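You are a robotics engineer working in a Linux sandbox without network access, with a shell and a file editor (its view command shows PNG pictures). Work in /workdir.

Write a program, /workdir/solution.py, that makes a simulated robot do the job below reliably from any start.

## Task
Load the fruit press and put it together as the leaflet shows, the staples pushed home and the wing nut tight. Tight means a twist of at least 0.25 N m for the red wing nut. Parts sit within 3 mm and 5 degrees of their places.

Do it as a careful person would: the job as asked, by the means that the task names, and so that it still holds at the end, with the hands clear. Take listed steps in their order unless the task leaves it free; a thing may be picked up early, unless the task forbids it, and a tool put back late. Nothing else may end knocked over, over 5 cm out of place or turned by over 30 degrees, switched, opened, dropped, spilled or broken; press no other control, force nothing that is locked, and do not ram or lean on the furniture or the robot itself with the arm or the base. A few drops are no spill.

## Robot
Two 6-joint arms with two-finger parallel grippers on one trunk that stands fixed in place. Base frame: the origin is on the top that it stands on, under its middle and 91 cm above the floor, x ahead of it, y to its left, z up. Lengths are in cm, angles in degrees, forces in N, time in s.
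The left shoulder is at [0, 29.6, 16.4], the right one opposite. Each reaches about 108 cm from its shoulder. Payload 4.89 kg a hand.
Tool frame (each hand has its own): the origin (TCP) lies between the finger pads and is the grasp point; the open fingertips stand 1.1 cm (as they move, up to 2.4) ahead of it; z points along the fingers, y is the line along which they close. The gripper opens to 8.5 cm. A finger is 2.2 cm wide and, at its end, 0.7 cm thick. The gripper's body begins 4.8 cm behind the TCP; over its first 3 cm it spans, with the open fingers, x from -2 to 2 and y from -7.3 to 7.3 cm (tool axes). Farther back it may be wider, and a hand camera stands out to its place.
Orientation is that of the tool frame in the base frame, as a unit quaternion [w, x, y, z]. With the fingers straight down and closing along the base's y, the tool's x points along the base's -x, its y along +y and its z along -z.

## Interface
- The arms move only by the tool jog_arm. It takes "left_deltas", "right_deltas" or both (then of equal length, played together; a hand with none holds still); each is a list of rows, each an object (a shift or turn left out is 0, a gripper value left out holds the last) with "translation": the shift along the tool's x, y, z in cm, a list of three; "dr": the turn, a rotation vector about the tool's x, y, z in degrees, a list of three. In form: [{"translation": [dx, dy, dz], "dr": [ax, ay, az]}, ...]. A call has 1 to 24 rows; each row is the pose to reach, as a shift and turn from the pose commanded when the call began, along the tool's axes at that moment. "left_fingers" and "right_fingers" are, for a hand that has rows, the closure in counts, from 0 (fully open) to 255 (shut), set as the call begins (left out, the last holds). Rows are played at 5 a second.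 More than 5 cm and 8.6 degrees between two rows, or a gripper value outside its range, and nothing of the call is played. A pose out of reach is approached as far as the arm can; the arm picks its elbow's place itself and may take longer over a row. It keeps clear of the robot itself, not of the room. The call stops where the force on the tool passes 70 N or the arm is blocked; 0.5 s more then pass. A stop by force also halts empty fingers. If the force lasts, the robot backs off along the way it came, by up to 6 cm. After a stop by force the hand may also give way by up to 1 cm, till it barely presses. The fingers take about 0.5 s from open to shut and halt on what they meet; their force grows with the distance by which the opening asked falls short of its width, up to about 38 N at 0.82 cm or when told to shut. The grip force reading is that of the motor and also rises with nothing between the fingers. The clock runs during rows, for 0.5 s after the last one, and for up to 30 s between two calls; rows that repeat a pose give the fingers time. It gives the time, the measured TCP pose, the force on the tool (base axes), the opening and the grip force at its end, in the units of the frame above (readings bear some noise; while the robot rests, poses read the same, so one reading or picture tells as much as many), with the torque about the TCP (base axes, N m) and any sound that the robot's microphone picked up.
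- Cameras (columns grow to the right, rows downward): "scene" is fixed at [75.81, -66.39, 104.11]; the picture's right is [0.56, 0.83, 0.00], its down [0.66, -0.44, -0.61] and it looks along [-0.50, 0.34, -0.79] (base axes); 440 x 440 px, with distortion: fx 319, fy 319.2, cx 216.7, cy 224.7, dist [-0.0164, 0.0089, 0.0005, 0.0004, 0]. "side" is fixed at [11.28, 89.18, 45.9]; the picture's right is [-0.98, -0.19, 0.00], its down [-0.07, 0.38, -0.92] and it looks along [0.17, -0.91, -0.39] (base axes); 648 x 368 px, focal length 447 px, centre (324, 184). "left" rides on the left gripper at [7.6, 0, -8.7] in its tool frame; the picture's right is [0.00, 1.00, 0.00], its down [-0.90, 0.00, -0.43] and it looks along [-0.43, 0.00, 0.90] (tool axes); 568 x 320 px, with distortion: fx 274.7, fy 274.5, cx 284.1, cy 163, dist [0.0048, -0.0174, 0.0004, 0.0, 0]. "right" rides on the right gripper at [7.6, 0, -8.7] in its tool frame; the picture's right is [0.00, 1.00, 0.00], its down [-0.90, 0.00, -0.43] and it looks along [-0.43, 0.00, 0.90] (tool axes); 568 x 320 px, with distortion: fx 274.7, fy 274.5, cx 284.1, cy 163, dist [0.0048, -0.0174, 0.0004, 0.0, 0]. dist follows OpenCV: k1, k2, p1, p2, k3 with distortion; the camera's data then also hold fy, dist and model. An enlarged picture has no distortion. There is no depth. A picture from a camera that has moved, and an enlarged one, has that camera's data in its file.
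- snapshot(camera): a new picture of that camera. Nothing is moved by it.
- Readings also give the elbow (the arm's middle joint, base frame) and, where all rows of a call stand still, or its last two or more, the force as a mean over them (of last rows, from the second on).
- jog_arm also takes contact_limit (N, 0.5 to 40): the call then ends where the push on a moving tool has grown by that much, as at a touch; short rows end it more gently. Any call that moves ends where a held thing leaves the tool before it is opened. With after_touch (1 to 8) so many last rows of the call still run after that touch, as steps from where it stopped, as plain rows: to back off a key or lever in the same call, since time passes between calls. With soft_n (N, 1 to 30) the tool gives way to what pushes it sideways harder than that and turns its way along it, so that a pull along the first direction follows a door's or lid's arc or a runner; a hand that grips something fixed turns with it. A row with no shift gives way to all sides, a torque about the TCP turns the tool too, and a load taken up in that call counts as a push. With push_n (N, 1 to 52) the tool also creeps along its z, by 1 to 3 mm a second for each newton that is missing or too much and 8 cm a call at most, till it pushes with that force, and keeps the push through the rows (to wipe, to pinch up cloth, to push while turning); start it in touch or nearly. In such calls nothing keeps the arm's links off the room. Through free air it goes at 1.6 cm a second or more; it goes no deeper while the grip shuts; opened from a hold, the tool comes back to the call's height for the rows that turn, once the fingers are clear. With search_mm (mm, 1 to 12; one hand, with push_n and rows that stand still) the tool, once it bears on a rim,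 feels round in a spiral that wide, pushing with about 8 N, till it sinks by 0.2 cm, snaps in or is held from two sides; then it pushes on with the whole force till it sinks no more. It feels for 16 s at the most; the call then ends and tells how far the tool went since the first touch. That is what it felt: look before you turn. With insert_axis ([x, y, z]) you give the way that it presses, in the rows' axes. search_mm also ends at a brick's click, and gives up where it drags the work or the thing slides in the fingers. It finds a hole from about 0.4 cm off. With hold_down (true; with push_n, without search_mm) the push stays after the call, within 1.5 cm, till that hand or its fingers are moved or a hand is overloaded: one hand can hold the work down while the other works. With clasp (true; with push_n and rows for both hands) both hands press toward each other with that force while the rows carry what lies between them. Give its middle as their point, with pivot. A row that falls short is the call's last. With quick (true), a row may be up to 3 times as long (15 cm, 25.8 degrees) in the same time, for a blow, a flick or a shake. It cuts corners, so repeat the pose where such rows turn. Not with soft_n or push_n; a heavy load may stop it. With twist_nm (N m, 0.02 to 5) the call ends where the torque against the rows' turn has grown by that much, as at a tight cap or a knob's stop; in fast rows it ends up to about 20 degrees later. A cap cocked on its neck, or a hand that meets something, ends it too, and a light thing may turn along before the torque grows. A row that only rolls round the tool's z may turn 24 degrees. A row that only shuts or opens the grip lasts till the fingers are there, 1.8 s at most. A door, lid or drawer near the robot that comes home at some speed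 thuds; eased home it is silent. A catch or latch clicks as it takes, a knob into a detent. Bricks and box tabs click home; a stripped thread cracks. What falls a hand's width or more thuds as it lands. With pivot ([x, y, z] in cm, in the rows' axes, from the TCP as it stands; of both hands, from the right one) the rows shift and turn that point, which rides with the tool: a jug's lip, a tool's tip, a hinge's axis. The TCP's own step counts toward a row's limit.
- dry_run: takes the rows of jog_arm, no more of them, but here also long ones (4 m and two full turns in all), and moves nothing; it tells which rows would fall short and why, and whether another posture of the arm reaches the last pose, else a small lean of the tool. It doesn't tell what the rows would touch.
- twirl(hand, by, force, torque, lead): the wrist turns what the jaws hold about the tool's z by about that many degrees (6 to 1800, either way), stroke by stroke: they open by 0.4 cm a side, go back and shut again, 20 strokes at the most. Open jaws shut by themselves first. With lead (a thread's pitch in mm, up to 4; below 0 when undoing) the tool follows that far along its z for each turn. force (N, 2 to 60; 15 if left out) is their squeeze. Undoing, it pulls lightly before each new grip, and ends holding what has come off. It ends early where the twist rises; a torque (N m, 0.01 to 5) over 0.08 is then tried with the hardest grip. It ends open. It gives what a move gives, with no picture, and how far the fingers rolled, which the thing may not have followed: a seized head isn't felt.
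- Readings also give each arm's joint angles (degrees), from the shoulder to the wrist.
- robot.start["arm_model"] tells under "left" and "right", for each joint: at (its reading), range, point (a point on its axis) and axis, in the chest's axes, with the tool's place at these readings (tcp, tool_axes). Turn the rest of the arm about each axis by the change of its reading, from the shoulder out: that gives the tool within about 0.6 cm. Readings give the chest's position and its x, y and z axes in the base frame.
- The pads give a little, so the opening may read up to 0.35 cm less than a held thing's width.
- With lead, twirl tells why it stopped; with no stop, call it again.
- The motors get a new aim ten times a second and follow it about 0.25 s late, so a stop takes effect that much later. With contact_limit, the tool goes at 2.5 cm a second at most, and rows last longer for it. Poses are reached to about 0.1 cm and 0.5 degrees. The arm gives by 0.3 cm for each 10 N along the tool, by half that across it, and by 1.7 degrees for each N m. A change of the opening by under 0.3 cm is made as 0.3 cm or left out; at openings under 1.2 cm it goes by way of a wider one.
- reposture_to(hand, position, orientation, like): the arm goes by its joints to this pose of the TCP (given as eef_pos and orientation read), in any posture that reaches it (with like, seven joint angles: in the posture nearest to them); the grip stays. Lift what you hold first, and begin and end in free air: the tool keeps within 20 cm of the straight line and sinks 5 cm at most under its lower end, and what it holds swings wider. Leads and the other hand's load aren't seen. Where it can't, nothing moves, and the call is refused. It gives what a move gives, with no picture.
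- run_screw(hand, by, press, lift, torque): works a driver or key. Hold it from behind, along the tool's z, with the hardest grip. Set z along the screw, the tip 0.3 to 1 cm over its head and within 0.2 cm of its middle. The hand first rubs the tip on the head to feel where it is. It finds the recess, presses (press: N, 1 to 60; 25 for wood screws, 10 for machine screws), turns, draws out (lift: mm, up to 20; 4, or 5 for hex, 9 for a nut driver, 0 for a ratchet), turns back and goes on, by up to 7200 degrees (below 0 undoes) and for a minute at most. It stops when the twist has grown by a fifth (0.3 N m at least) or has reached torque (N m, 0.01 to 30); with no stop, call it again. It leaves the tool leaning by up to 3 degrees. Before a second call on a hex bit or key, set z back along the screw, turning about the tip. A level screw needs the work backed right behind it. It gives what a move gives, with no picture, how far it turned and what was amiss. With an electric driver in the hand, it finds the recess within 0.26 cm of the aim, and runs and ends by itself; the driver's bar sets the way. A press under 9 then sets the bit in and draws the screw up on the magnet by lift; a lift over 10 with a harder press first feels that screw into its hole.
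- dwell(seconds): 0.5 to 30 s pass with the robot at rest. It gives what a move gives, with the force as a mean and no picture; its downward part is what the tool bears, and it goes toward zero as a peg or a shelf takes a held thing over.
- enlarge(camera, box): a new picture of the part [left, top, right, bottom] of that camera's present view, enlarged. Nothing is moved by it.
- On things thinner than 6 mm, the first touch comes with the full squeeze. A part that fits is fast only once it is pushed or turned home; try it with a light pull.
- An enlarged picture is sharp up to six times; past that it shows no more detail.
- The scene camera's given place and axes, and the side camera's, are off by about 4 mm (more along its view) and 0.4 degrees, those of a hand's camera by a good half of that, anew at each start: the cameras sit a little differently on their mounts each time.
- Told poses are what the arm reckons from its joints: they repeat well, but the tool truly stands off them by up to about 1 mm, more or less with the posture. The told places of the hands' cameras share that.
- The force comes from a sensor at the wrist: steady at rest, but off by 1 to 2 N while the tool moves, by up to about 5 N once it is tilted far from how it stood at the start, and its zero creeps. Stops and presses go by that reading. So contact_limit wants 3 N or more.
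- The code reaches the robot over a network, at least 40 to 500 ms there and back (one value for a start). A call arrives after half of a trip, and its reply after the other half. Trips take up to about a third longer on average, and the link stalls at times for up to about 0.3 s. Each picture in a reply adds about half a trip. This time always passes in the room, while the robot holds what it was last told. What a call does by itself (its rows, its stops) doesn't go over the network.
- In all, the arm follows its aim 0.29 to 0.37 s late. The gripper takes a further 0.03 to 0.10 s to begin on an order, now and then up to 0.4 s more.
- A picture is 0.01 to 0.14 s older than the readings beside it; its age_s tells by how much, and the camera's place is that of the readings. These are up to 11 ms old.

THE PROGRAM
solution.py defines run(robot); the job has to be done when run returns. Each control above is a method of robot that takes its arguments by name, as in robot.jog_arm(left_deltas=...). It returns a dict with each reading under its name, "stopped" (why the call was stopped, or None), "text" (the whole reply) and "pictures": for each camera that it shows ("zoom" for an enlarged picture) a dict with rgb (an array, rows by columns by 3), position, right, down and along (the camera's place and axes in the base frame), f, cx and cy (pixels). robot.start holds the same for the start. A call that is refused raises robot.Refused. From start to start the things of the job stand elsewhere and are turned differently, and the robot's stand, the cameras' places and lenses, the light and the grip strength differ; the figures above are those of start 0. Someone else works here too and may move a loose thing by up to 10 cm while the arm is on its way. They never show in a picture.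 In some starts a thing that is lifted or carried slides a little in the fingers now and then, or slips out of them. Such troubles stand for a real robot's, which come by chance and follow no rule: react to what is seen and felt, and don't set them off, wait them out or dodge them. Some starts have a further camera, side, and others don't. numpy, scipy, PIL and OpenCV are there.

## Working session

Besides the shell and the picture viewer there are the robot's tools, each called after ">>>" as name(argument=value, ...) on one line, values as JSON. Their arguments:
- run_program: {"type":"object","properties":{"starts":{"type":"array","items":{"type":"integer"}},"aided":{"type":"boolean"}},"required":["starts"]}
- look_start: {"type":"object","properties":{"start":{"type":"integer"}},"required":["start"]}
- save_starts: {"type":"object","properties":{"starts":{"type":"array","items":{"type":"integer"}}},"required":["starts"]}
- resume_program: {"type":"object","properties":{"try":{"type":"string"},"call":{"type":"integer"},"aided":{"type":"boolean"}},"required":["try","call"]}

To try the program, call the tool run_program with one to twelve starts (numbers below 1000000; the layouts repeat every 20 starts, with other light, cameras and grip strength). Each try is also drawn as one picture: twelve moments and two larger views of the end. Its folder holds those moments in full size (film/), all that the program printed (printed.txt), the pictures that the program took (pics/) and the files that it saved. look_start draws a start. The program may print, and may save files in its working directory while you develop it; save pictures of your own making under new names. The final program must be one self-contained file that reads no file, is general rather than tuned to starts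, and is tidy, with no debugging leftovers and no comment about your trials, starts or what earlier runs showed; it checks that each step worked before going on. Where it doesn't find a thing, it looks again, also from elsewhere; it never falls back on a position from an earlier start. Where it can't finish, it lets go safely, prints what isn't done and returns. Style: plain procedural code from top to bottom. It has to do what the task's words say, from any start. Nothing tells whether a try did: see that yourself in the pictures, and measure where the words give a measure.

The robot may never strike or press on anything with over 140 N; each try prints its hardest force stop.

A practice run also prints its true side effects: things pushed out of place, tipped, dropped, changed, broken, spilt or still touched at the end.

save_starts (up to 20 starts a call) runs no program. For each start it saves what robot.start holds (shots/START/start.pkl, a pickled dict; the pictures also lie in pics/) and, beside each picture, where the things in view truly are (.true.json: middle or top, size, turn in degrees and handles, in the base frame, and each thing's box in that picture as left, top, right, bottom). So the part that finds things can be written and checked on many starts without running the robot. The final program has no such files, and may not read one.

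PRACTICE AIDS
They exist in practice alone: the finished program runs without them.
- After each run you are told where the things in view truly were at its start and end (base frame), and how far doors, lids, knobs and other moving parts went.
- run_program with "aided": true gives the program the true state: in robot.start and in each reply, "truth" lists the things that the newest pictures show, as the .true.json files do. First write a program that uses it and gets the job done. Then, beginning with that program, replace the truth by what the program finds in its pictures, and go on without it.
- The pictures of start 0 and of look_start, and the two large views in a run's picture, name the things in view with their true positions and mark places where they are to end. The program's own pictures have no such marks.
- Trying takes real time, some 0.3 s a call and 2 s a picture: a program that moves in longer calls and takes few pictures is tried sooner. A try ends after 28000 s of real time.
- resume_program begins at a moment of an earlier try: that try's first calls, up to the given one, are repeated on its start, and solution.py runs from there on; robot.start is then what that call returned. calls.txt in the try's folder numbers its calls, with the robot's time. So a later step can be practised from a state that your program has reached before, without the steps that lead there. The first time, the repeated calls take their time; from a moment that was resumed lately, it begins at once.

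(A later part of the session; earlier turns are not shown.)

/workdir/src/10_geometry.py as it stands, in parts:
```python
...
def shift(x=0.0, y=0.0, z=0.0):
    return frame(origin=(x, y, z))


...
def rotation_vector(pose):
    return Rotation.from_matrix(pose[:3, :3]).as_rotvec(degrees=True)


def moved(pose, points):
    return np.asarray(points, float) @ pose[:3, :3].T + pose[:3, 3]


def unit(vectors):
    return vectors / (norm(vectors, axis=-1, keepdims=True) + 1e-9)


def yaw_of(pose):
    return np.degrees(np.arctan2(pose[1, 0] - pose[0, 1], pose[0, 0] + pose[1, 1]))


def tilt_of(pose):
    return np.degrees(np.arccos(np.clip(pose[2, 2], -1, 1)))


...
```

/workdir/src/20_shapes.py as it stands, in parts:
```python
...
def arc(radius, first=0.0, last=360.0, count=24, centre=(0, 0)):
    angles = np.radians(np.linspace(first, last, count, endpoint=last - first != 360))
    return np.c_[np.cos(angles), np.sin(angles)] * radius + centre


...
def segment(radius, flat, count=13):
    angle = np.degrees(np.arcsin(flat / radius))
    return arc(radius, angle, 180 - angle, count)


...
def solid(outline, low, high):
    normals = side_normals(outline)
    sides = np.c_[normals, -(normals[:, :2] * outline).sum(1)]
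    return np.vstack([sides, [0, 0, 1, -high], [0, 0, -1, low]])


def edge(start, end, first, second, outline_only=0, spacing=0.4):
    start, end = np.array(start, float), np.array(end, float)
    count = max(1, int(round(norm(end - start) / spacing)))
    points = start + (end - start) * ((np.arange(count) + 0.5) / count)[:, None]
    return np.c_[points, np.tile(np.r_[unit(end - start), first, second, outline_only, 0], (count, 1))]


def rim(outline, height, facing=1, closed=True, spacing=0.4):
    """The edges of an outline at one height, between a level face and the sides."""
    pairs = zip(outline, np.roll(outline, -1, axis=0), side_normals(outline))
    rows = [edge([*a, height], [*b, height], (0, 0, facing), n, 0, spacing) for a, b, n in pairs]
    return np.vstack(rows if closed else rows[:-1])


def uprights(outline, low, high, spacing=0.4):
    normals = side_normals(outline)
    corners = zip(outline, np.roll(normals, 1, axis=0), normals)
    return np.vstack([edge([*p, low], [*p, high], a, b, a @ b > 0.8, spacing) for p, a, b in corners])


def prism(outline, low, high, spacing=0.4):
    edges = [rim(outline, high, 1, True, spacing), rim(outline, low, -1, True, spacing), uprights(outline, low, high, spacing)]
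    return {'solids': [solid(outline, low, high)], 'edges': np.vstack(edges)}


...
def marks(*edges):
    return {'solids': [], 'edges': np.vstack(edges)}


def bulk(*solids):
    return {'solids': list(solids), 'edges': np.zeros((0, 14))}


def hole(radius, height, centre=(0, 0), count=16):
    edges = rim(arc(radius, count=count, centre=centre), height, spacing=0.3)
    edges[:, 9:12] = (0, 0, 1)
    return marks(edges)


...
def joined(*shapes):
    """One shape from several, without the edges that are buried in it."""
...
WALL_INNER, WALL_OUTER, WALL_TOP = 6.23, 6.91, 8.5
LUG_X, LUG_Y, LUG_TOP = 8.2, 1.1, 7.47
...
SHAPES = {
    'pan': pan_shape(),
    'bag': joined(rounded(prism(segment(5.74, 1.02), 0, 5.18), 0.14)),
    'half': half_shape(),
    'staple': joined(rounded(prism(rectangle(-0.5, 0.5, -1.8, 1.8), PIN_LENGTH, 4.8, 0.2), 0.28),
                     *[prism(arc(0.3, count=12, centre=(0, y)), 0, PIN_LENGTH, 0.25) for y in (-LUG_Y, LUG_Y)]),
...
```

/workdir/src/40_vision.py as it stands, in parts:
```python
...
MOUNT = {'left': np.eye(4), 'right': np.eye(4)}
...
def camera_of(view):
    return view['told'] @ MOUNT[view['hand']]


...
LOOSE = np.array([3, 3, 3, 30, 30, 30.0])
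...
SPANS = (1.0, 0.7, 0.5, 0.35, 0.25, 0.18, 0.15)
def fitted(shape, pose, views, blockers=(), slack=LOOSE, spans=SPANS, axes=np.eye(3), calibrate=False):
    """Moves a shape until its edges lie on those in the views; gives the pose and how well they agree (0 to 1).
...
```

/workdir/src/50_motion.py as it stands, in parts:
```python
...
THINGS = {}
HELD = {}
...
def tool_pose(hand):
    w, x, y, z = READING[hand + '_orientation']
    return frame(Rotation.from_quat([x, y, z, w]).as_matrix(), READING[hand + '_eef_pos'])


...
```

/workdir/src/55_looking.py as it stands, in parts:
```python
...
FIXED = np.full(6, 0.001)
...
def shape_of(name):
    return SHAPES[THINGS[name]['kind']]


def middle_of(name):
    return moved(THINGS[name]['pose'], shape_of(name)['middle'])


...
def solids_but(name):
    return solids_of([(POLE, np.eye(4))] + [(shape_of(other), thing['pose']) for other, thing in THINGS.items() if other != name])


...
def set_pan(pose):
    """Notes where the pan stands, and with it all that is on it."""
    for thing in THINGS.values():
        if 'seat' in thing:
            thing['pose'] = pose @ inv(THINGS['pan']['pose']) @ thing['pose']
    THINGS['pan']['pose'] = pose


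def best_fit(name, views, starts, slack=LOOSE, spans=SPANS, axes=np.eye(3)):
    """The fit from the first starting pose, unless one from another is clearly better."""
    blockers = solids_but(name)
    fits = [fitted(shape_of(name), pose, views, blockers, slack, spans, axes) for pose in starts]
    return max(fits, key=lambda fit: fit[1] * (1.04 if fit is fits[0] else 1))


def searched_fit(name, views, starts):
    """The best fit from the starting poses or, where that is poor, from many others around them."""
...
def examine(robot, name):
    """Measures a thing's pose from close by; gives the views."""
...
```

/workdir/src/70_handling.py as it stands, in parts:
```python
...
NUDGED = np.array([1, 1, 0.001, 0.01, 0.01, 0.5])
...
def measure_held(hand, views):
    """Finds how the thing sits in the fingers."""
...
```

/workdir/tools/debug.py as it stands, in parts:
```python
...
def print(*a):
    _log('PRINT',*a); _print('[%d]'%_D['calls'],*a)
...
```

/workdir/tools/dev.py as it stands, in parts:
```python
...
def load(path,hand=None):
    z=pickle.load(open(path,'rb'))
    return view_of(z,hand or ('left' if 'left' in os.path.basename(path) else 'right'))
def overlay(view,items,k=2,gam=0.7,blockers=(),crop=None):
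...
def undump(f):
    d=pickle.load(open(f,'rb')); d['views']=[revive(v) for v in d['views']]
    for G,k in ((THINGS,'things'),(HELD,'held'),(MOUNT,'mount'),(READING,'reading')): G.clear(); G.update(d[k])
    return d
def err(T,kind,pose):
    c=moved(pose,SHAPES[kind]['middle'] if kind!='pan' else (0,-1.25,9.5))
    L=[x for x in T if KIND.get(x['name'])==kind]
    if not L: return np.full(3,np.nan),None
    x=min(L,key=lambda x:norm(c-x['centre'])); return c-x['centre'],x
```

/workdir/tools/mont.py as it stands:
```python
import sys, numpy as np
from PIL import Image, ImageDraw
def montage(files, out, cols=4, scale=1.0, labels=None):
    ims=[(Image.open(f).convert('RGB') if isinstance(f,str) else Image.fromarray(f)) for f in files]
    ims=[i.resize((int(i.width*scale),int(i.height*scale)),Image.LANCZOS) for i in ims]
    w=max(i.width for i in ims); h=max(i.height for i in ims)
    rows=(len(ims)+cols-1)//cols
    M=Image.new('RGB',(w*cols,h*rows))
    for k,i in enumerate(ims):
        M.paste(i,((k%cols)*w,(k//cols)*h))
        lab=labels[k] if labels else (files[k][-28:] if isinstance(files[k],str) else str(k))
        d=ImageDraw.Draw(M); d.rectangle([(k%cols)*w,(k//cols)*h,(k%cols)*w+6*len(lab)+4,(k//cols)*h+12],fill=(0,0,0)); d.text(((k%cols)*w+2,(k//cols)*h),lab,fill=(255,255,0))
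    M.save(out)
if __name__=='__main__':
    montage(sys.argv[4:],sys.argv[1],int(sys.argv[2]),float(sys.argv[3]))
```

View /workdir/v/a.png

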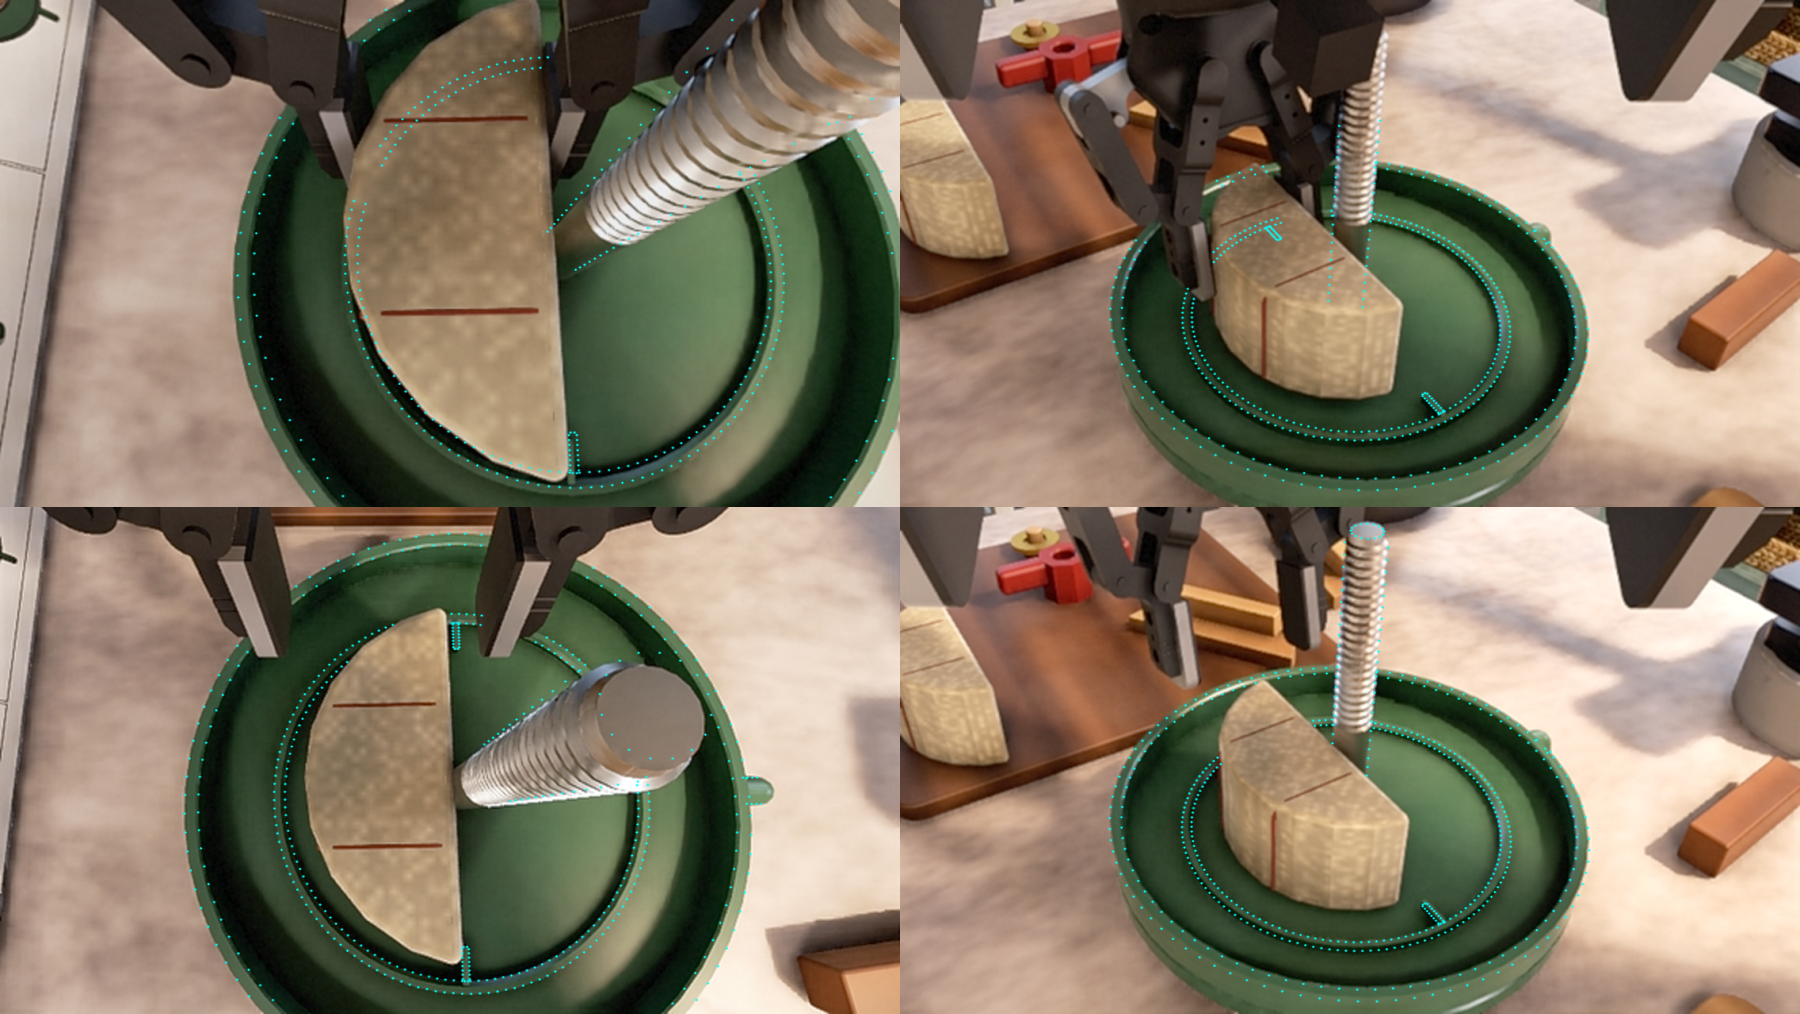

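```bash
cd /workdir; cat > tools/t_rel.py <<'E'
"""relative error of parts against the pan, replayed from dumps: t_rel.py mode runs..."""
exec(open('/workdir/tools/dev.py').read())
import collections
mode=sys.argv[1]
if os.path.exists('/tmp/variant.py'): exec(open('/tmp/variant.py').read())
def old_anchors(V):
    pose,score=best_fit('pan',V,[THINGS['pan']['pose']],np.array([1,1,0.001,0.01,0.01,0.5]))
    return pose,{v['hand']:pose@inv(best_fit('pan',[v],[pose],np.array([.03,.03,.03,.001,.001,.001]),SPANS[-3:])[0]) for v in V}
out=[]
for run in sys.argv[2:]:
    A=None
    for f in sorted(glob.glob('/workdir/runs/%s/f*.pkl'%run)):
        tag=os.path.basename(f)[5:-4]
        if tag not in('sight_pan','held','check_seat'): continue
        d=undump(f); V=d['views']
        if tag=='sight_pan':
            p_old,A_old=old_anchors(V)
            pan,A=(p_old,A_old) if mode=='old' else new_anchors(V)
            continue
        if A is None or len(V)<2: continue
        name=d['name']; kind=THINGS[name]['kind']
        V=[{**v,'told':A[v['hand']]@inv(A_old[v['hand']])@v['told']} for v in V]
        set_pan(pan)
        try:
            if tag=='held':
                measure_held(d['hand'],V); pose=THINGS[name]['pose']; s=fitted(shape_of(name),pose,V,solids_but(name),FIXED,(0.15,))[1]
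            else: pose,s=searched_fit(name,V,d['starts'])
        except Trouble as t: print(f,t); continue
        e,t=err(d['truth'],kind,pose); ep,tp=err(d['truth'],'pan',pan)
        if t is None or tp is None: continue
        r=inv(pan)[:3,:3]@(e-ep)
        if kind in('half','bag','moon'): r=inv(pose)[:3,:3]@(e-ep)
        if kind=='half': r[1]-=0.085
        out.append((run,os.path.basename(f)[:-4],kind,tag,s,*r,moved(pose,SHAPES[kind]['middle'])[2],tilt_of(pose),t['tilt']))
pickle.dump(out,open('/tmp/rel_%s_%s.pkl'%(mode,sys.argv[2]),'wb'))
E
cat > tools/t_rel_sum.py <<'E'
import pickle,glob,sys,numpy as np
np.set_printoptions(precision=2,suppress=True,linewidth=170)
for mode in sys.argv[1:]:
    o=[r for f in glob.glob('/tmp/rel_%s_*.pkl'%mode) for r in pickle.load(open(f,'rb'))]
    print(mode,len(o))
    for kind in ('bag','half','staple','moon','block','plate','washer','nut'):
        s=''
        for tag in ('held','check_seat'):
            a=np.array([r[4:8] for r in o if r[2]==kind and r[3]==tag and np.abs(r[5:8]).max()<1])
            if len(a): s+=' | %s n%3d s %.2f mean %s sd %s max %.2f'%(tag[:4],len(a),a[:,0].mean(),a[:,1:].mean(0),a[:,1:].std(0),np.hypot(a[:,1],a[:,2]).max())
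        print('%-6s'%kind,s)
E
cat > /tmp/variant.py <<'E'
def new_anchors(V):
    pose,score=best_fit('pan',V,[THINGS['pan']['pose']],NUDGED)
    fits=[best_fit('pan',[v],[pose],np.array([.15,.15,.08,.001,.001,.001]),SPANS[2:])[0] for v in V]
    pose=shift(*(fits[0]-pose)[:2,3])@pose
    return pose,{v['hand']:pose@inv(f) for v,f in zip(V,fits)}
E
export OMP_NUM_THREADS=1 OPENBLAS_NUM_THREADS=1
time ( (python3 tools/t_rel.py old 011_start24 011_start26 011_start31 011_start37 011_start39 011_start20) & (python3 tools/t_rel.py new 011_start24 011_start26 011_start31 011_start37 011_start39 011_start20); wait ); python3 tools/t_rel_sum.py old new
```

```text
old 231
bag     | held n 39 s 0.69 mean [ 0.01  0.02 -0.01] sd [0.1  0.07 0.07] max 0.31 | chec n 13 s 0.76 mean [-0.02  0.   -0.02] sd [0.04 0.06 0.04] max 0.16
half    | held n 35 s 0.70 mean [-0.07 -0.05  0.09] sd [0.14 0.06 0.14] max 0.37 | chec n  8 s 0.69 mean [ 0.03 -0.04 -0.06] sd [0.07 0.07 0.04] max 0.18
staple  | held n 18 s 0.72 mean [-0.01  0.04  0.02] sd [0.06 0.07 0.06] max 0.17 | chec n  9 s 0.80 mean [-0.01  0.   -0.03] sd [0.05 0.05 0.07] max 0.10
moon    | held n 24 s 0.75 mean [-0.    0.02  0.01] sd [0.09 0.07 0.07] max 0.23 | chec n  8 s 0.80 mean [ 0.01  0.01 -0.06] sd [0.08 0.04 0.06] max 0.19
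block   | held n 24 s 0.72 mean [ 0.01 -0.01  0.01] sd [0.06 0.15 0.07] max 0.50 | chec n  8 s 0.75 mean [-0.01  0.04 -0.02] sd [0.08 0.07 0.07] max 0.14
plate   | held n  9 s 0.74 mean [ 0.02 -0.01 -0.06] sd [0.06 0.05 0.07] max 0.15 | chec n  3 s 0.75 mean [ 0.01  0.01 -0.07] sd [0.06 0.03 0.05] max 0.10
washer  | held n  9 s 0.72 mean [-0.05  0.1  -0.08] sd [0.03 0.14 0.09] max 0.24 | chec n  3 s 0.77 mean [-0.03  0.07 -0.11] sd [0.02 0.15 0.11] max 0.24
nut     | held n  6 s 0.68 mean [-0.05  0.01 -0.04] sd [0.04 0.04 0.05] max 0.14 | chec n  3 s 0.72 mean [-0.02  0.01 -0.09] sd [0.03 0.07 0.04] max 0.09
new 231
bag     | held n 39 s 0.71 mean [ 0.01  0.02 -0.02] sd [0.07 0.05 0.05] max 0.20 | chec n 13 s 0.77 mean [-0.01  0.01 -0.03] sd [0.03 0.05 0.03] max 0.12
half    | held n 35 s 0.70 mean [-0.07 -0.05  0.08] sd [0.14 0.06 0.15] max 0.37 | chec n  8 s 0.71 mean [ 0.02 -0.04 -0.08] sd [0.05 0.06 0.04] max 0.13
staple  | held n 18 s 0.73 mean [-0.01  0.04  0.01] sd [0.05 0.06 0.05] max 0.17 | chec n  9 s 0.79 mean [-0.01  0.01 -0.05] sd [0.04 0.03 0.05] max 0.08
moon    | held n 24 s 0.76 mean [-0. -0.  0.] sd [0.07 0.05 0.06] max 0.15 | chec n  8 s 0.82 mean [ 0.03 -0.   -0.05] sd [0.08 0.02 0.03] max 0.19
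block   | held n 24 s 0.72 mean [ 0.   -0.01 -0.  ] sd [0.05 0.13 0.07] max 0.41 | chec n  8 s 0.76 mean [-0.01  0.02 -0.04] sd [0.08 0.06 0.05] max 0.12
plate   | held n  9 s 0.76 mean [ 0.04 -0.   -0.08] sd [0.07 0.06 0.05] max 0.17 | chec n  3 s 0.77 mean [ 0.01  0.02 -0.09] sd [0.04 0.03 0.02] max 0.08
washer  | held n  9 s 0.72 mean [-0.02  0.13 -0.1 ] sd [0.04 0.11 0.09] max 0.26 | chec n  3 s 0.77 mean [-0.01  0.1  -0.1 ] sd [0.03 0.13 0.12] max 0.25
nut     | held n  6 s 0.71 mean [-0.01  0.02 -0.02] sd [0.05 0.05 0.05] max 0.12 | chec n  3 s 0.75 mean [-0.02  0.03 -0.05] sd [0.03 0.09 0.05] max 0.12
real	1m36.928s
user	2m51.511s
sys	0m1.408s
```

```bash
cd /workdir; cat >> tools/t_rel_sum.py <<'E'
for r in sorted(o,key=lambda r:-np.linalg.norm(r[5:8]))[:int(__import__('os').environ.get('N',0))]: print(r[0][4:],r[1],r[2],'%.2f'%r[4],np.array(r[5:8]),'z %.1f tilt %.1f/%d'%r[8:11])
E
N=32 python3 tools/t_rel_sum.py new | tail -32
```

```text
start20 f313_check_seat half 0.46 [ 1.46  0.29 -0.1 ] z 8.4 tilt 4.5/4
start20 f307_held half 0.40 [ 1.44  0.32 -0.1 ] z 8.4 tilt 1.3/2
start20 f302_held half 0.40 [ 1.42  0.35 -0.19] z 9.3 tilt 1.2/0
start20 f270_check_seat half 0.48 [ 1.44  0.28 -0.1 ] z 8.3 tilt 4.5/4
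start20 f264_held half 0.41 [ 1.39  0.37 -0.18] z 8.3 tilt 1.7/3
start20 f217_held half 0.59 [ 1.42  0.2  -0.04] z 9.6 tilt 0.5/1
start20 f211_held half 0.58 [ 1.39  0.28 -0.07] z 25.7 tilt 0.1/0
start20 f222_held half 0.57 [1.39 0.2  0.  ] z 8.5 tilt 2.1/2
start20 f296_held half 0.48 [1.37 0.26 0.01] z 25.8 tilt 0.3/1
start20 f253_held half 0.50 [ 1.35  0.3  -0.03] z 25.7 tilt 0.3/1
start20 f228_check_seat half 0.57 [ 1.34  0.25 -0.05] z 8.4 tilt 3.9/4
start20 f259_held half 0.41 [ 1.27  0.25 -0.13] z 9.4 tilt 0.3/0
start26 f201_held half 0.64 [-0.3  -0.12  0.36] z 9.5 tilt 0.1/1
start26 f170_held half 0.64 [-0.24 -0.1   0.4 ] z 9.4 tilt 1.0/0
start26 f188_held half 0.64 [-0.25 -0.11  0.36] z 9.5 tilt 0.9/0
start26 f198_held half 0.61 [-0.28 -0.04  0.35] z 8.6 tilt 1.0/0
start26 f162_held half 0.61 [-0.33 -0.09  0.27] z 9.6 tilt 0.6/1
start24 f575_held block 0.65 [ 0.09 -0.4   0.11] z 21.5 tilt 17.2/16
start26 f175_held half 0.63 [-0.32 -0.14  0.25] z 9.4 tilt 5.9/5
start26 f180_held half 0.63 [-0.34 -0.16  0.19] z 9.5 tilt 5.6/5
start26 f185_held half 0.62 [-0.23 -0.09  0.32] z 8.6 tilt 1.2/0
start26 f167_held half 0.62 [-0.23 -0.07  0.32] z 8.6 tilt 1.3/0
start24 f586_held block 0.62 [ 0.09 -0.29 -0.21] z 13.2 tilt 0.9/1
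start37 f606_check_seat washer 0.75 [-0.05  0.24 -0.26] z 16.7 tilt 2.8/0
start37 f600_held washer 0.67 [-0.07  0.25 -0.25] z 17.0 tilt 0.6/1
start26 f193_held half 0.63 [-0.26 -0.16  0.18] z 9.3 tilt 5.7/5
start37 f595_held washer 0.72 [-0.    0.26 -0.19] z 19.9 tilt 0.5/0
start37 f589_held washer 0.71 [-0.06  0.25 -0.16] z 21.8 tilt 0.2/1
start26 f120_held bag 0.57 [ 0.19 -0.06 -0.16] z 24.3 tilt 0.4/1
start24 f581_held block 0.67 [-0.   -0.23 -0.09] z 14.4 tilt 0.2/2
start37 f467_held block 0.78 [0.02 0.2  0.04] z 14.4 tilt 0.2/1
start24 f656_held plate 0.81 [ 0.15 -0.09 -0.1 ] z 22.8 tilt 0.5/1
```

```bash
cd /workdir; python3 - <<'E'
import cv2,glob,numpy as np
fs=[glob.glob('runs/011_start26/d167_held*')[0],glob.glob('runs/011_start26/d156_held*')[0],glob.glob('runs/011_start37/d606_seat*')[0],glob.glob('runs/011_start37/d589_held*')[0]]
cv2.imwrite('v/a.png',cv2.resize(np.vstack([cv2.imread(f) for f in fs]),None,fx=1.2,fy=1.2))
E
```

```text
(no output)
```

View /workdir/v/a.png

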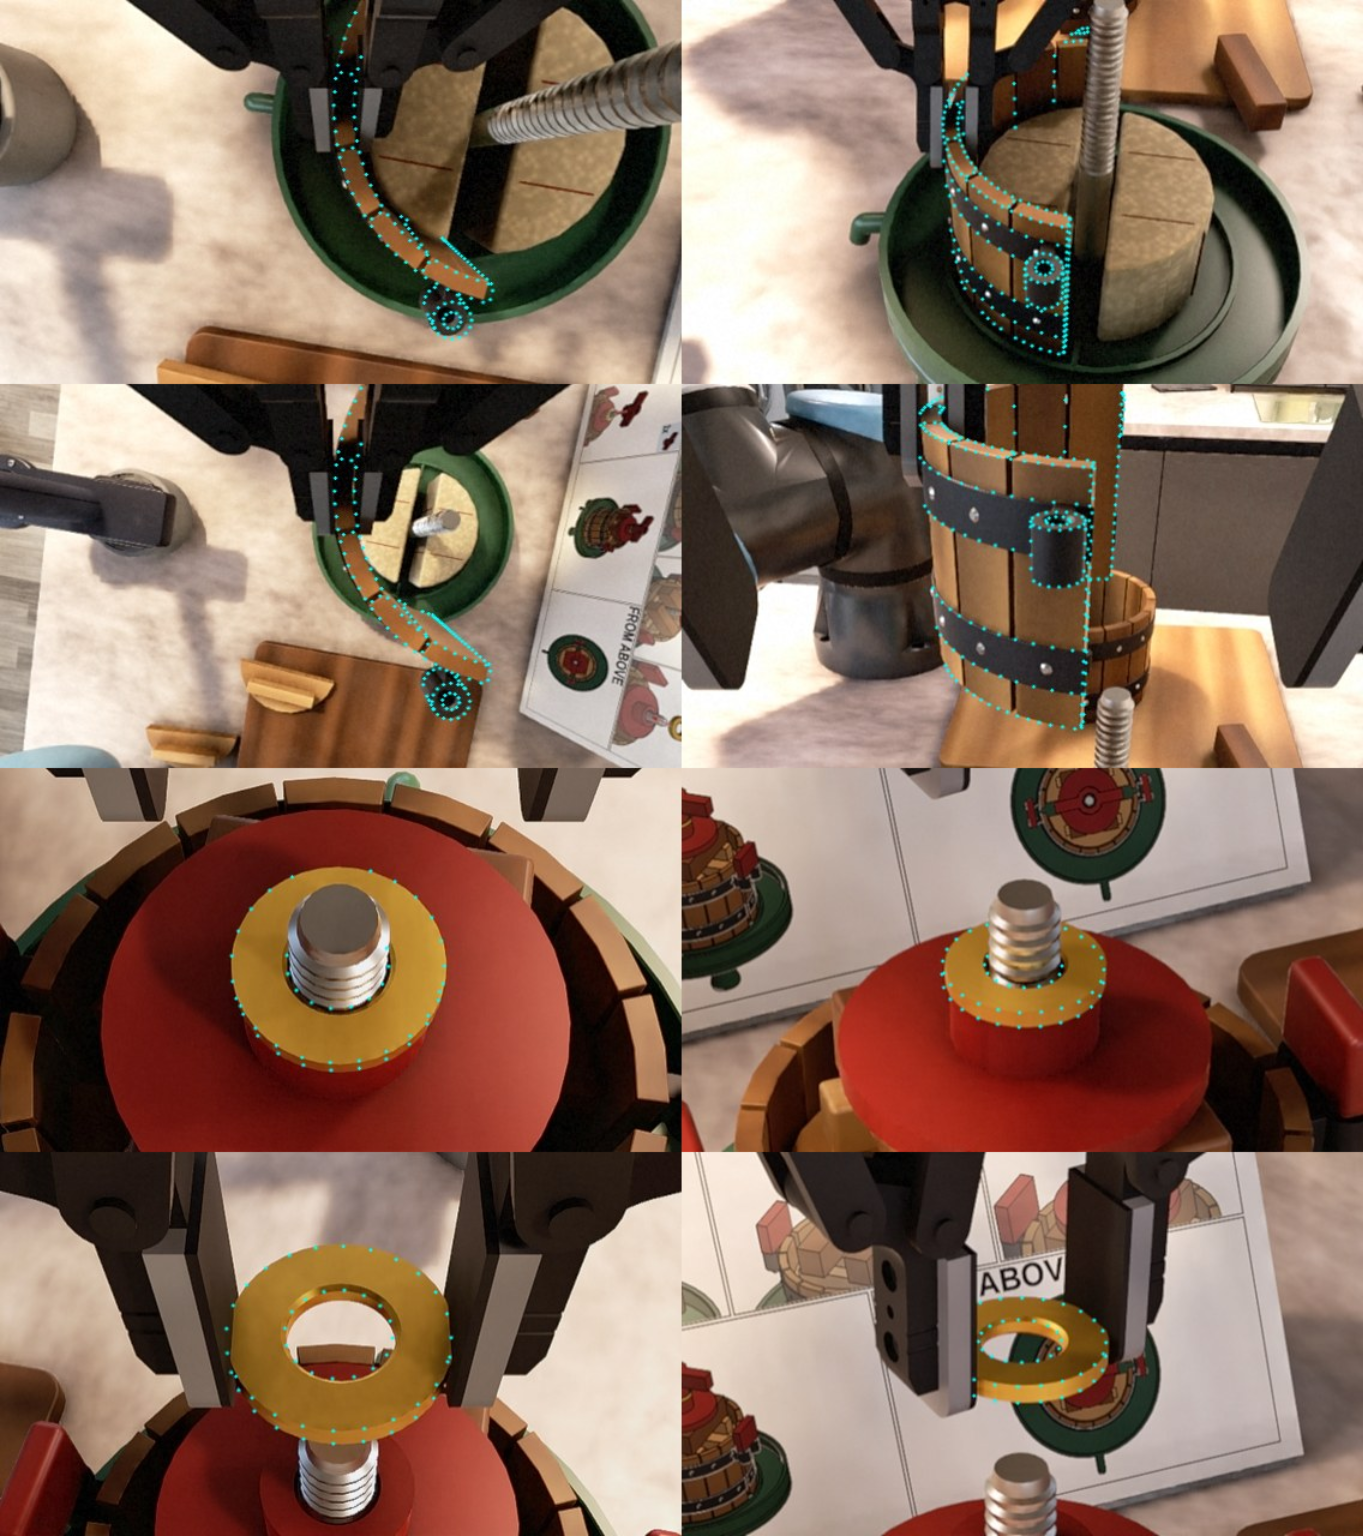

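```bash
cd /workdir; cat > /tmp/p2.py <<'E'
exec(open('/workdir/tools/dev.py').read())
ims=[]
for f in ['011_start26/f141_examine','011_start31/'+sorted(os.path.basename(x) for x in glob.glob('/workdir/runs/011_start31/f*examine.pkl'))[2][:-4]]:
    d=undump('/workdir/runs/%s.pkl'%f); V=d['views']; n=d['name']
    pose,s=searched_fit(n,V,d['starts']); print(n,s)
    row=[]
    for v in V:
        im=overlay(v,[(SHAPES['half'],pose)],k=3,blockers=solids_but(n),crop=30)
        k=min(800/im.shape[1],640/im.shape[0]); im=cv2.resize(im,None,fx=k,fy=k,interpolation=cv2.INTER_AREA)
        row.append(np.pad(im,((0,640-im.shape[0]),(0,800-im.shape[1]),(0,0))))
    ims.append(np.hstack(row))
cv2.imwrite('/workdir/v/a.png',np.vstack(ims)[...,::-1])
E
python3 /tmp/p2.py
```

```text
half 1 0.7814498343026773
half 1 0.7482044474158049
```

View /workdir/v/a.png

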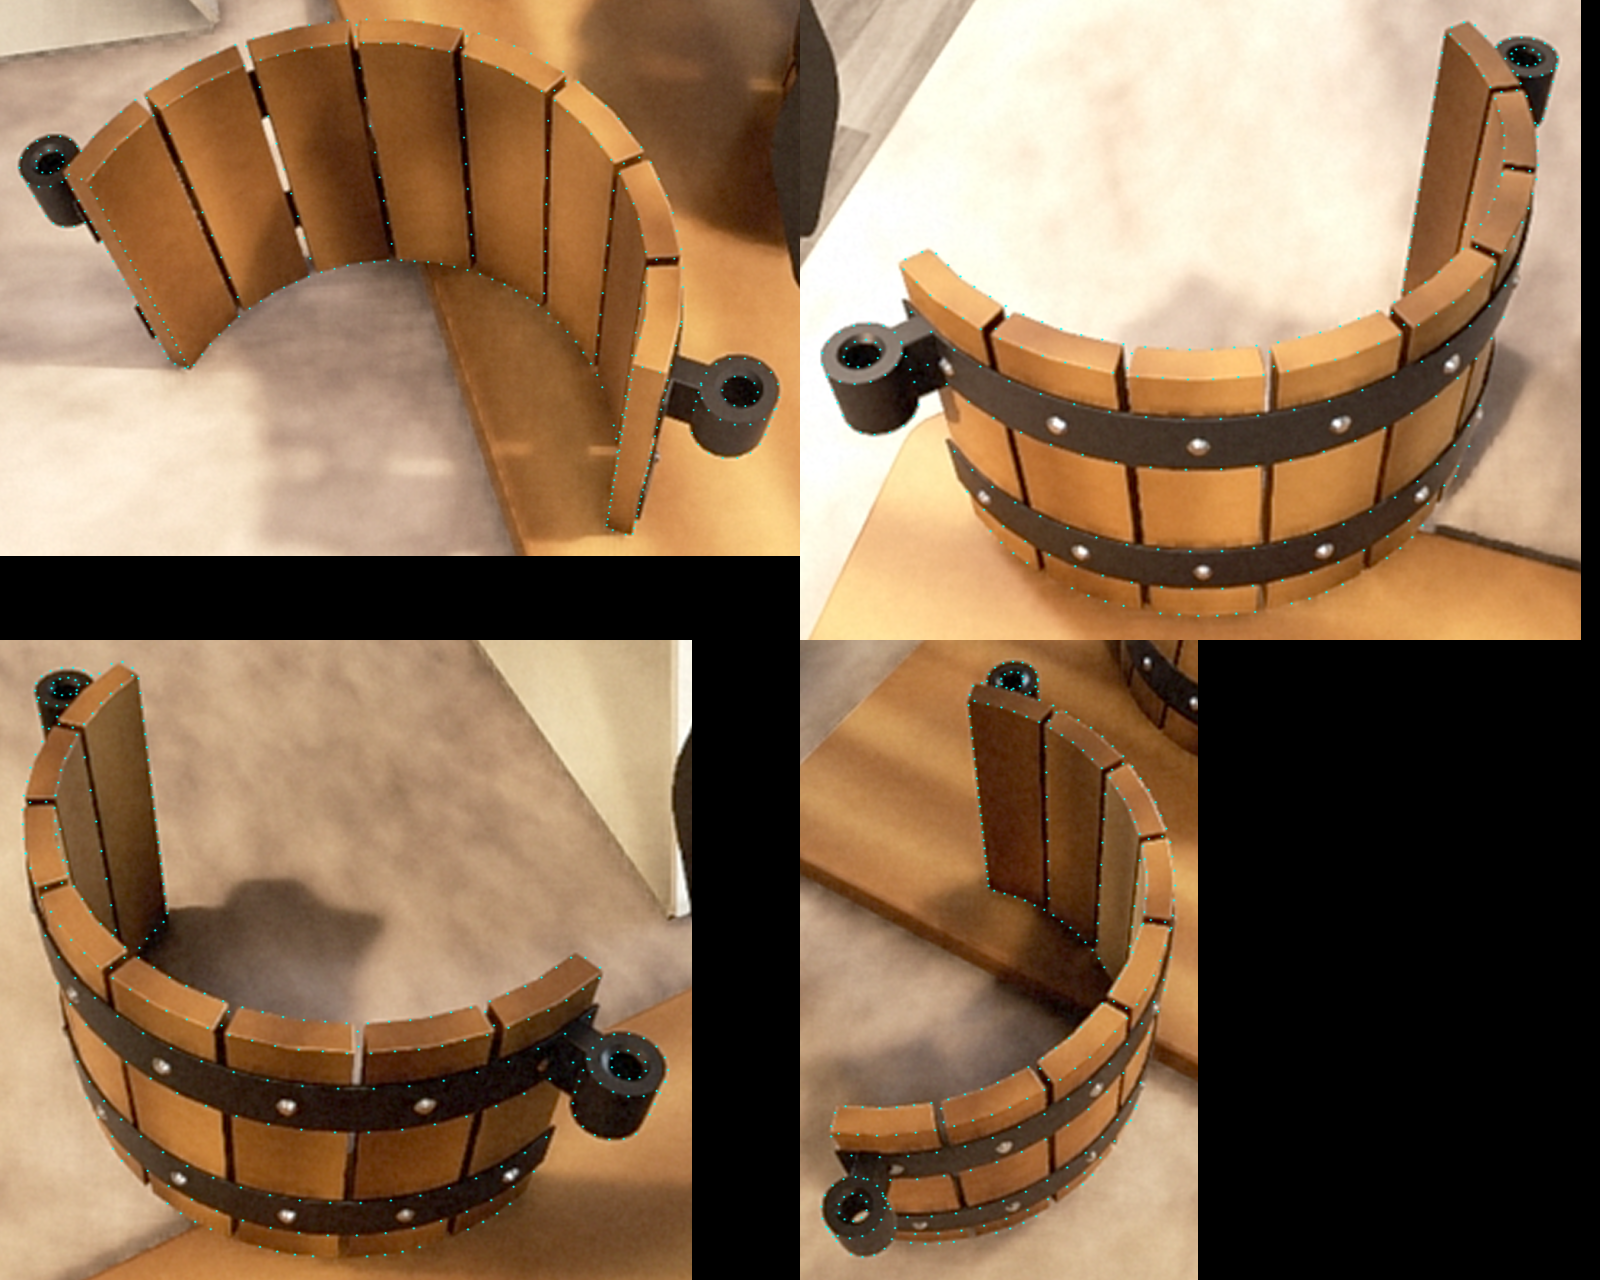

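```bash
cd /workdir; cat > /tmp/half2.py <<'E'
def half_shape2(g=0.09):
    inner, outer, hoop = segment(WALL_INNER + 0.02, 0.35, 17), segment(WALL_OUTER + 0.02, 0.37, 17), segment(7.08, 0.4, 17)
    wall = np.vstack([outer, inner[::-1]])
    staves = [solid(np.array([hoop[i], hoop[i + 2], inner[i + 2], inner[i]]), 0, WALL_TOP) for i in range(0, 16, 2)]
    hoops = np.vstack([rim(hoop, height, closed=False, spacing=0.6) for height in (1.48, 3.05, 6.0, 7.55)])
    hoops[:, 6:9] = hoops[:, 9:12]
    gaps = []
    for i in range(2, 16, 2):
        inward = np.r_[-unit(inner[i]), 0]
        for side in (-g, g):
            a, b = (point + side * np.array([-inward[1], inward[0]]) for point in (inner[i], outer[i]))
            gaps += [edge([*a, WALL_TOP], [*b, WALL_TOP], (0, 0, 1), (0, 0, 1), 0, 0.3),
                     edge([*a, 0.3], [*a, WALL_TOP - 0.3], inward, inward, 0, 2.0)]
    lugs = []
    for x in (-LUG_X, LUG_X):
        lugs += [prism(arc(0.75, count=16, centre=(x, LUG_Y)), 5.93, LUG_TOP), hole(0.35, LUG_TOP, (x, LUG_Y), 10)]
    return joined(bulk(*staves), marks(rim(wall, WALL_TOP), rim(wall, 0, -1), uprights(wall, 0, WALL_TOP), hoops, *gaps), *lugs)
E
cat > /tmp/p3.py <<'E'
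exec(open('/workdir/tools/dev.py').read()); exec(open('/tmp/half2.py').read()); exec(open('/tmp/variant.py').read())
old=SHAPES['half']
for pf,f in [('011_start26/f160_sight_pan','011_start26/f167_held'),('011_start26/f154_sight_pan','011_start26/f156_held')]:
    d=undump('/workdir/runs/%s.pkl'%pf); pan,A=new_anchors(d['views']); print({h:(a@pan-pan)[:3,3] for h,a in A.items()},err(d['truth'],'pan',pan)[0])
    d=undump('/workdir/runs/%s.pkl'%f); V=[{**v,'told':A[v['hand']]@v['told']} for v in d['views']]; n=d['name']; h=d['hand']
    p0=tool_pose(h)@HELD[h]['pose']; THINGS[n]['pose']=p0
    print('angle',np.degrees(np.arccos(np.prod([unit(camera_of(v)[:3,3]-middle_of(n)) for v in V],0).sum())))
    for g in (None,0.07,0.1):
        SHAPES['half']=old if g is None else half_shape2(g)
        e,t=err(d['truth'],'half',p0); pt=shift(*-e)@p0
        for p in (p0,pt):
            for VV in (V,V[:1],V[1:]):
                q,s=best_fit(n,VV,[p],LOOSE,SPANS[3:]); print(g,len(VV),VV[0]['hand'],'%.2f'%s,err(d['truth'],'half',q)[0],'%.1f %.1f'%(yaw_of(q),tilt_of(q)),end=' | ')
            print()
E
python3 /tmp/p3.py
```

```text
{'left': array([0., 0., 0.]), 'right': array([-0.  ,  0.01, -0.02])} [-0.04  0.2  -0.  ]
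angle 39.35948788605239
None 2 left 0.62 [-0.06 -0.04  0.3 ] 89.8 1.3 | None 1 left 0.69 [-0.28  0.    0.21] 89.9 2.2 | None 1 right 0.66 [-0.05  0.22 -0.12] 89.7 0.6 | 
None 2 left 0.62 [-0.01 -0.04  0.28] 89.4 1.1 | None 1 left 0.69 [-0.29  0.01  0.22] 89.9 2.3 | None 1 right 0.66 [-0.04  0.22 -0.11] 89.6 0.7 | 
0.07 2 left 0.62 [-0.06 -0.02  0.29] 89.7 1.3 | 0.07 1 left 0.69 [-0.27  0.02  0.22] 89.7 1.8 | 0.07 1 right 0.66 [-0.03  0.24 -0.13] 89.6 0.7 | 
0.07 2 left 0.60 [ 0.03 -0.02  0.24] 89.1 1.1 | 0.07 1 left 0.70 [-0.28  0.03  0.23] 89.7 1.8 | 0.07 1 right 0.66 [-0.03  0.25 -0.14] 89.6 0.7 | 
0.1 2 left 0.61 [-0.01 -0.01  0.24] 89.3 1.3 | 0.1 1 left 0.70 [-0.28  0.02  0.22] 89.7 1.9 | 0.1 1 right 0.67 [-0.02  0.24 -0.14] 89.5 0.7 | 
0.1 2 left 0.59 [ 0.05 -0.01  0.18] 88.9 1.1 | 0.1 1 left 0.70 [-0.28  0.02  0.23] 89.7 2.0 | 0.1 1 right 0.67 [-0.01  0.24 -0.13] 89.5 0.7 | 
{'left': array([-0., -0., -0.]), 'right': array([-0.02, -0.19, -0.05])} [-0.05 -0.06 -0.  ]
angle 62.75939921676173
None 2 left 0.74 [-0.08 -0.07 -0.02] 90.5 0.7 | None 1 left 0.72 [-0.05 -0.01  0.07] 90.0 0.9 | None 1 right 0.74 [-0.04 -0.16  0.01] 90.8 0.7 | 
None 2 left 0.74 [-0.07 -0.08 -0.01] 90.6 0.7 | None 1 left 0.72 [-0.06 -0.01  0.08] 90.0 0.8 | None 1 right 0.75 [-0.04 -0.16  0.01] 90.8 0.7 | 
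0.07 2 left 0.73 [-0.08 -0.07 -0.02] 90.5 0.7 | 0.07 1 left 0.72 [-0.08 -0.04  0.03] 90.3 0.7 | 0.07 1 right 0.73 [-0.04 -0.13 -0.01] 90.7 0.6 | 
0.07 2 left 0.74 [-0.06 -0.07 -0.02] 90.6 0.7 | 0.07 1 left 0.72 [-0.11 -0.04  0.06] 90.4 0.7 | 0.07 1 right 0.75 [-0.04 -0.13 -0.01] 90.7 0.6 | 
0.1 2 left 0.74 [-0.07 -0.07 -0.02] 90.5 0.7 | 0.1 1 left 0.72 [-0.12 -0.04  0.08] 90.4 0.8 | 0.1 1 right 0.74 [-0.04 -0.12 -0.01] 90.7 0.6 | 
0.1 2 left 0.74 [-0.06 -0.07 -0.02] 90.6 0.7 | 0.1 1 left 0.72 [-0.11 -0.04  0.08] 90.4 0.8 | 0.1 1 right 0.75 [-0.04 -0.13 -0.01] 90.7 0.6 | 
```

```bash
cd /workdir; cat > /tmp/p4.py <<'E'
exec(open('/workdir/tools/dev.py').read())
ims=[]
for f in ['011_start26/f154_sight_pan','011_start26/f160_sight_pan']:
    d=undump('/workdir/runs/%s.pkl'%f); V=d['views']
    e,t=err(d['truth'],'pan',THINGS['pan']['pose']); pt=shift(*-e)@THINGS['pan']['pose']
    for v in V:
        for dy in (-0.2,0,0.2):
            p,s=best_fit('pan',[v],[shift(0,dy)@pt],np.array([.3,.3,.001,.001,.001,.3]),SPANS[3:]); print(v['hand'],err(d['truth'],'pan',p)[0],'%.2f'%s,end=' | ')
        p,s=best_fit('pan',[v],[pt],np.array([1,1,1,2,2,1.])); print('free',err(d['truth'],'pan',p)[0],'%.2f'%s,rotation_vector(p@inv(pt)),camera_of(v)[:3,3],v['f'])
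    ims.append(np.hstack([cv2.resize(overlay(v,[(SHAPES['pan'],pt)],k=2,blockers=solids_but('pan')),(900,507),interpolation=cv2.INTER_AREA) for v in V]))
print(MOUNT['left'][:3,3],rotation_vector(MOUNT['left']),MOUNT['right'][:3,3],rotation_vector(MOUNT['right']))
cv2.imwrite('/workdir/v/a.png',np.vstack(ims)[...,::-1])
E
python3 /tmp/p4.py
```

```text
left [-0.05 -0.06  0.  ] 0.65 | left [-0.05 -0.06  0.  ] 0.65 | left [-0.05 -0.06  0.  ] 0.64 | free [-0.06 -0.06 -0.05] 0.66 [ 0.07 -0.2  -0.5 ] [24.62  0.42 41.49] 486.1
right [-0.01 -0.24 -0.  ] 0.43 | right [-0.04  0.21  0.  ] 0.64 | right [-0.04  0.21  0.  ] 0.64 | free [-0.03  0.13  0.04] 0.62 [ 0.2   0.09 -0.22] [ 32.45 -24.93  35.42] 546.2
left [ 0.  -0.2  0. ] 0.00 | left [0. 0. 0.] 0.00 | left [0.  0.2 0. ] 0.00 | free [0. 0. 0.] 0.00 [0. 0. 0.] [24.67  0.65 25.11] 320.2
right [-0.03 -0.1   0.  ] 0.41 | right [-0.04  0.18  0.  ] 0.57 | right [-0.04  0.2   0.  ] 0.58 | free [-0.01  0.06  0.12] 0.54 [-0.68 -0.14 -0.28] [ 32.45 -24.93  35.42] 546.2
[ 0.22 -0.24 -0.11] [ 0.06 -0.15 -0.22] [-0.39 -0.29  0.06] [-0.56  0.02  0.1 ]
```

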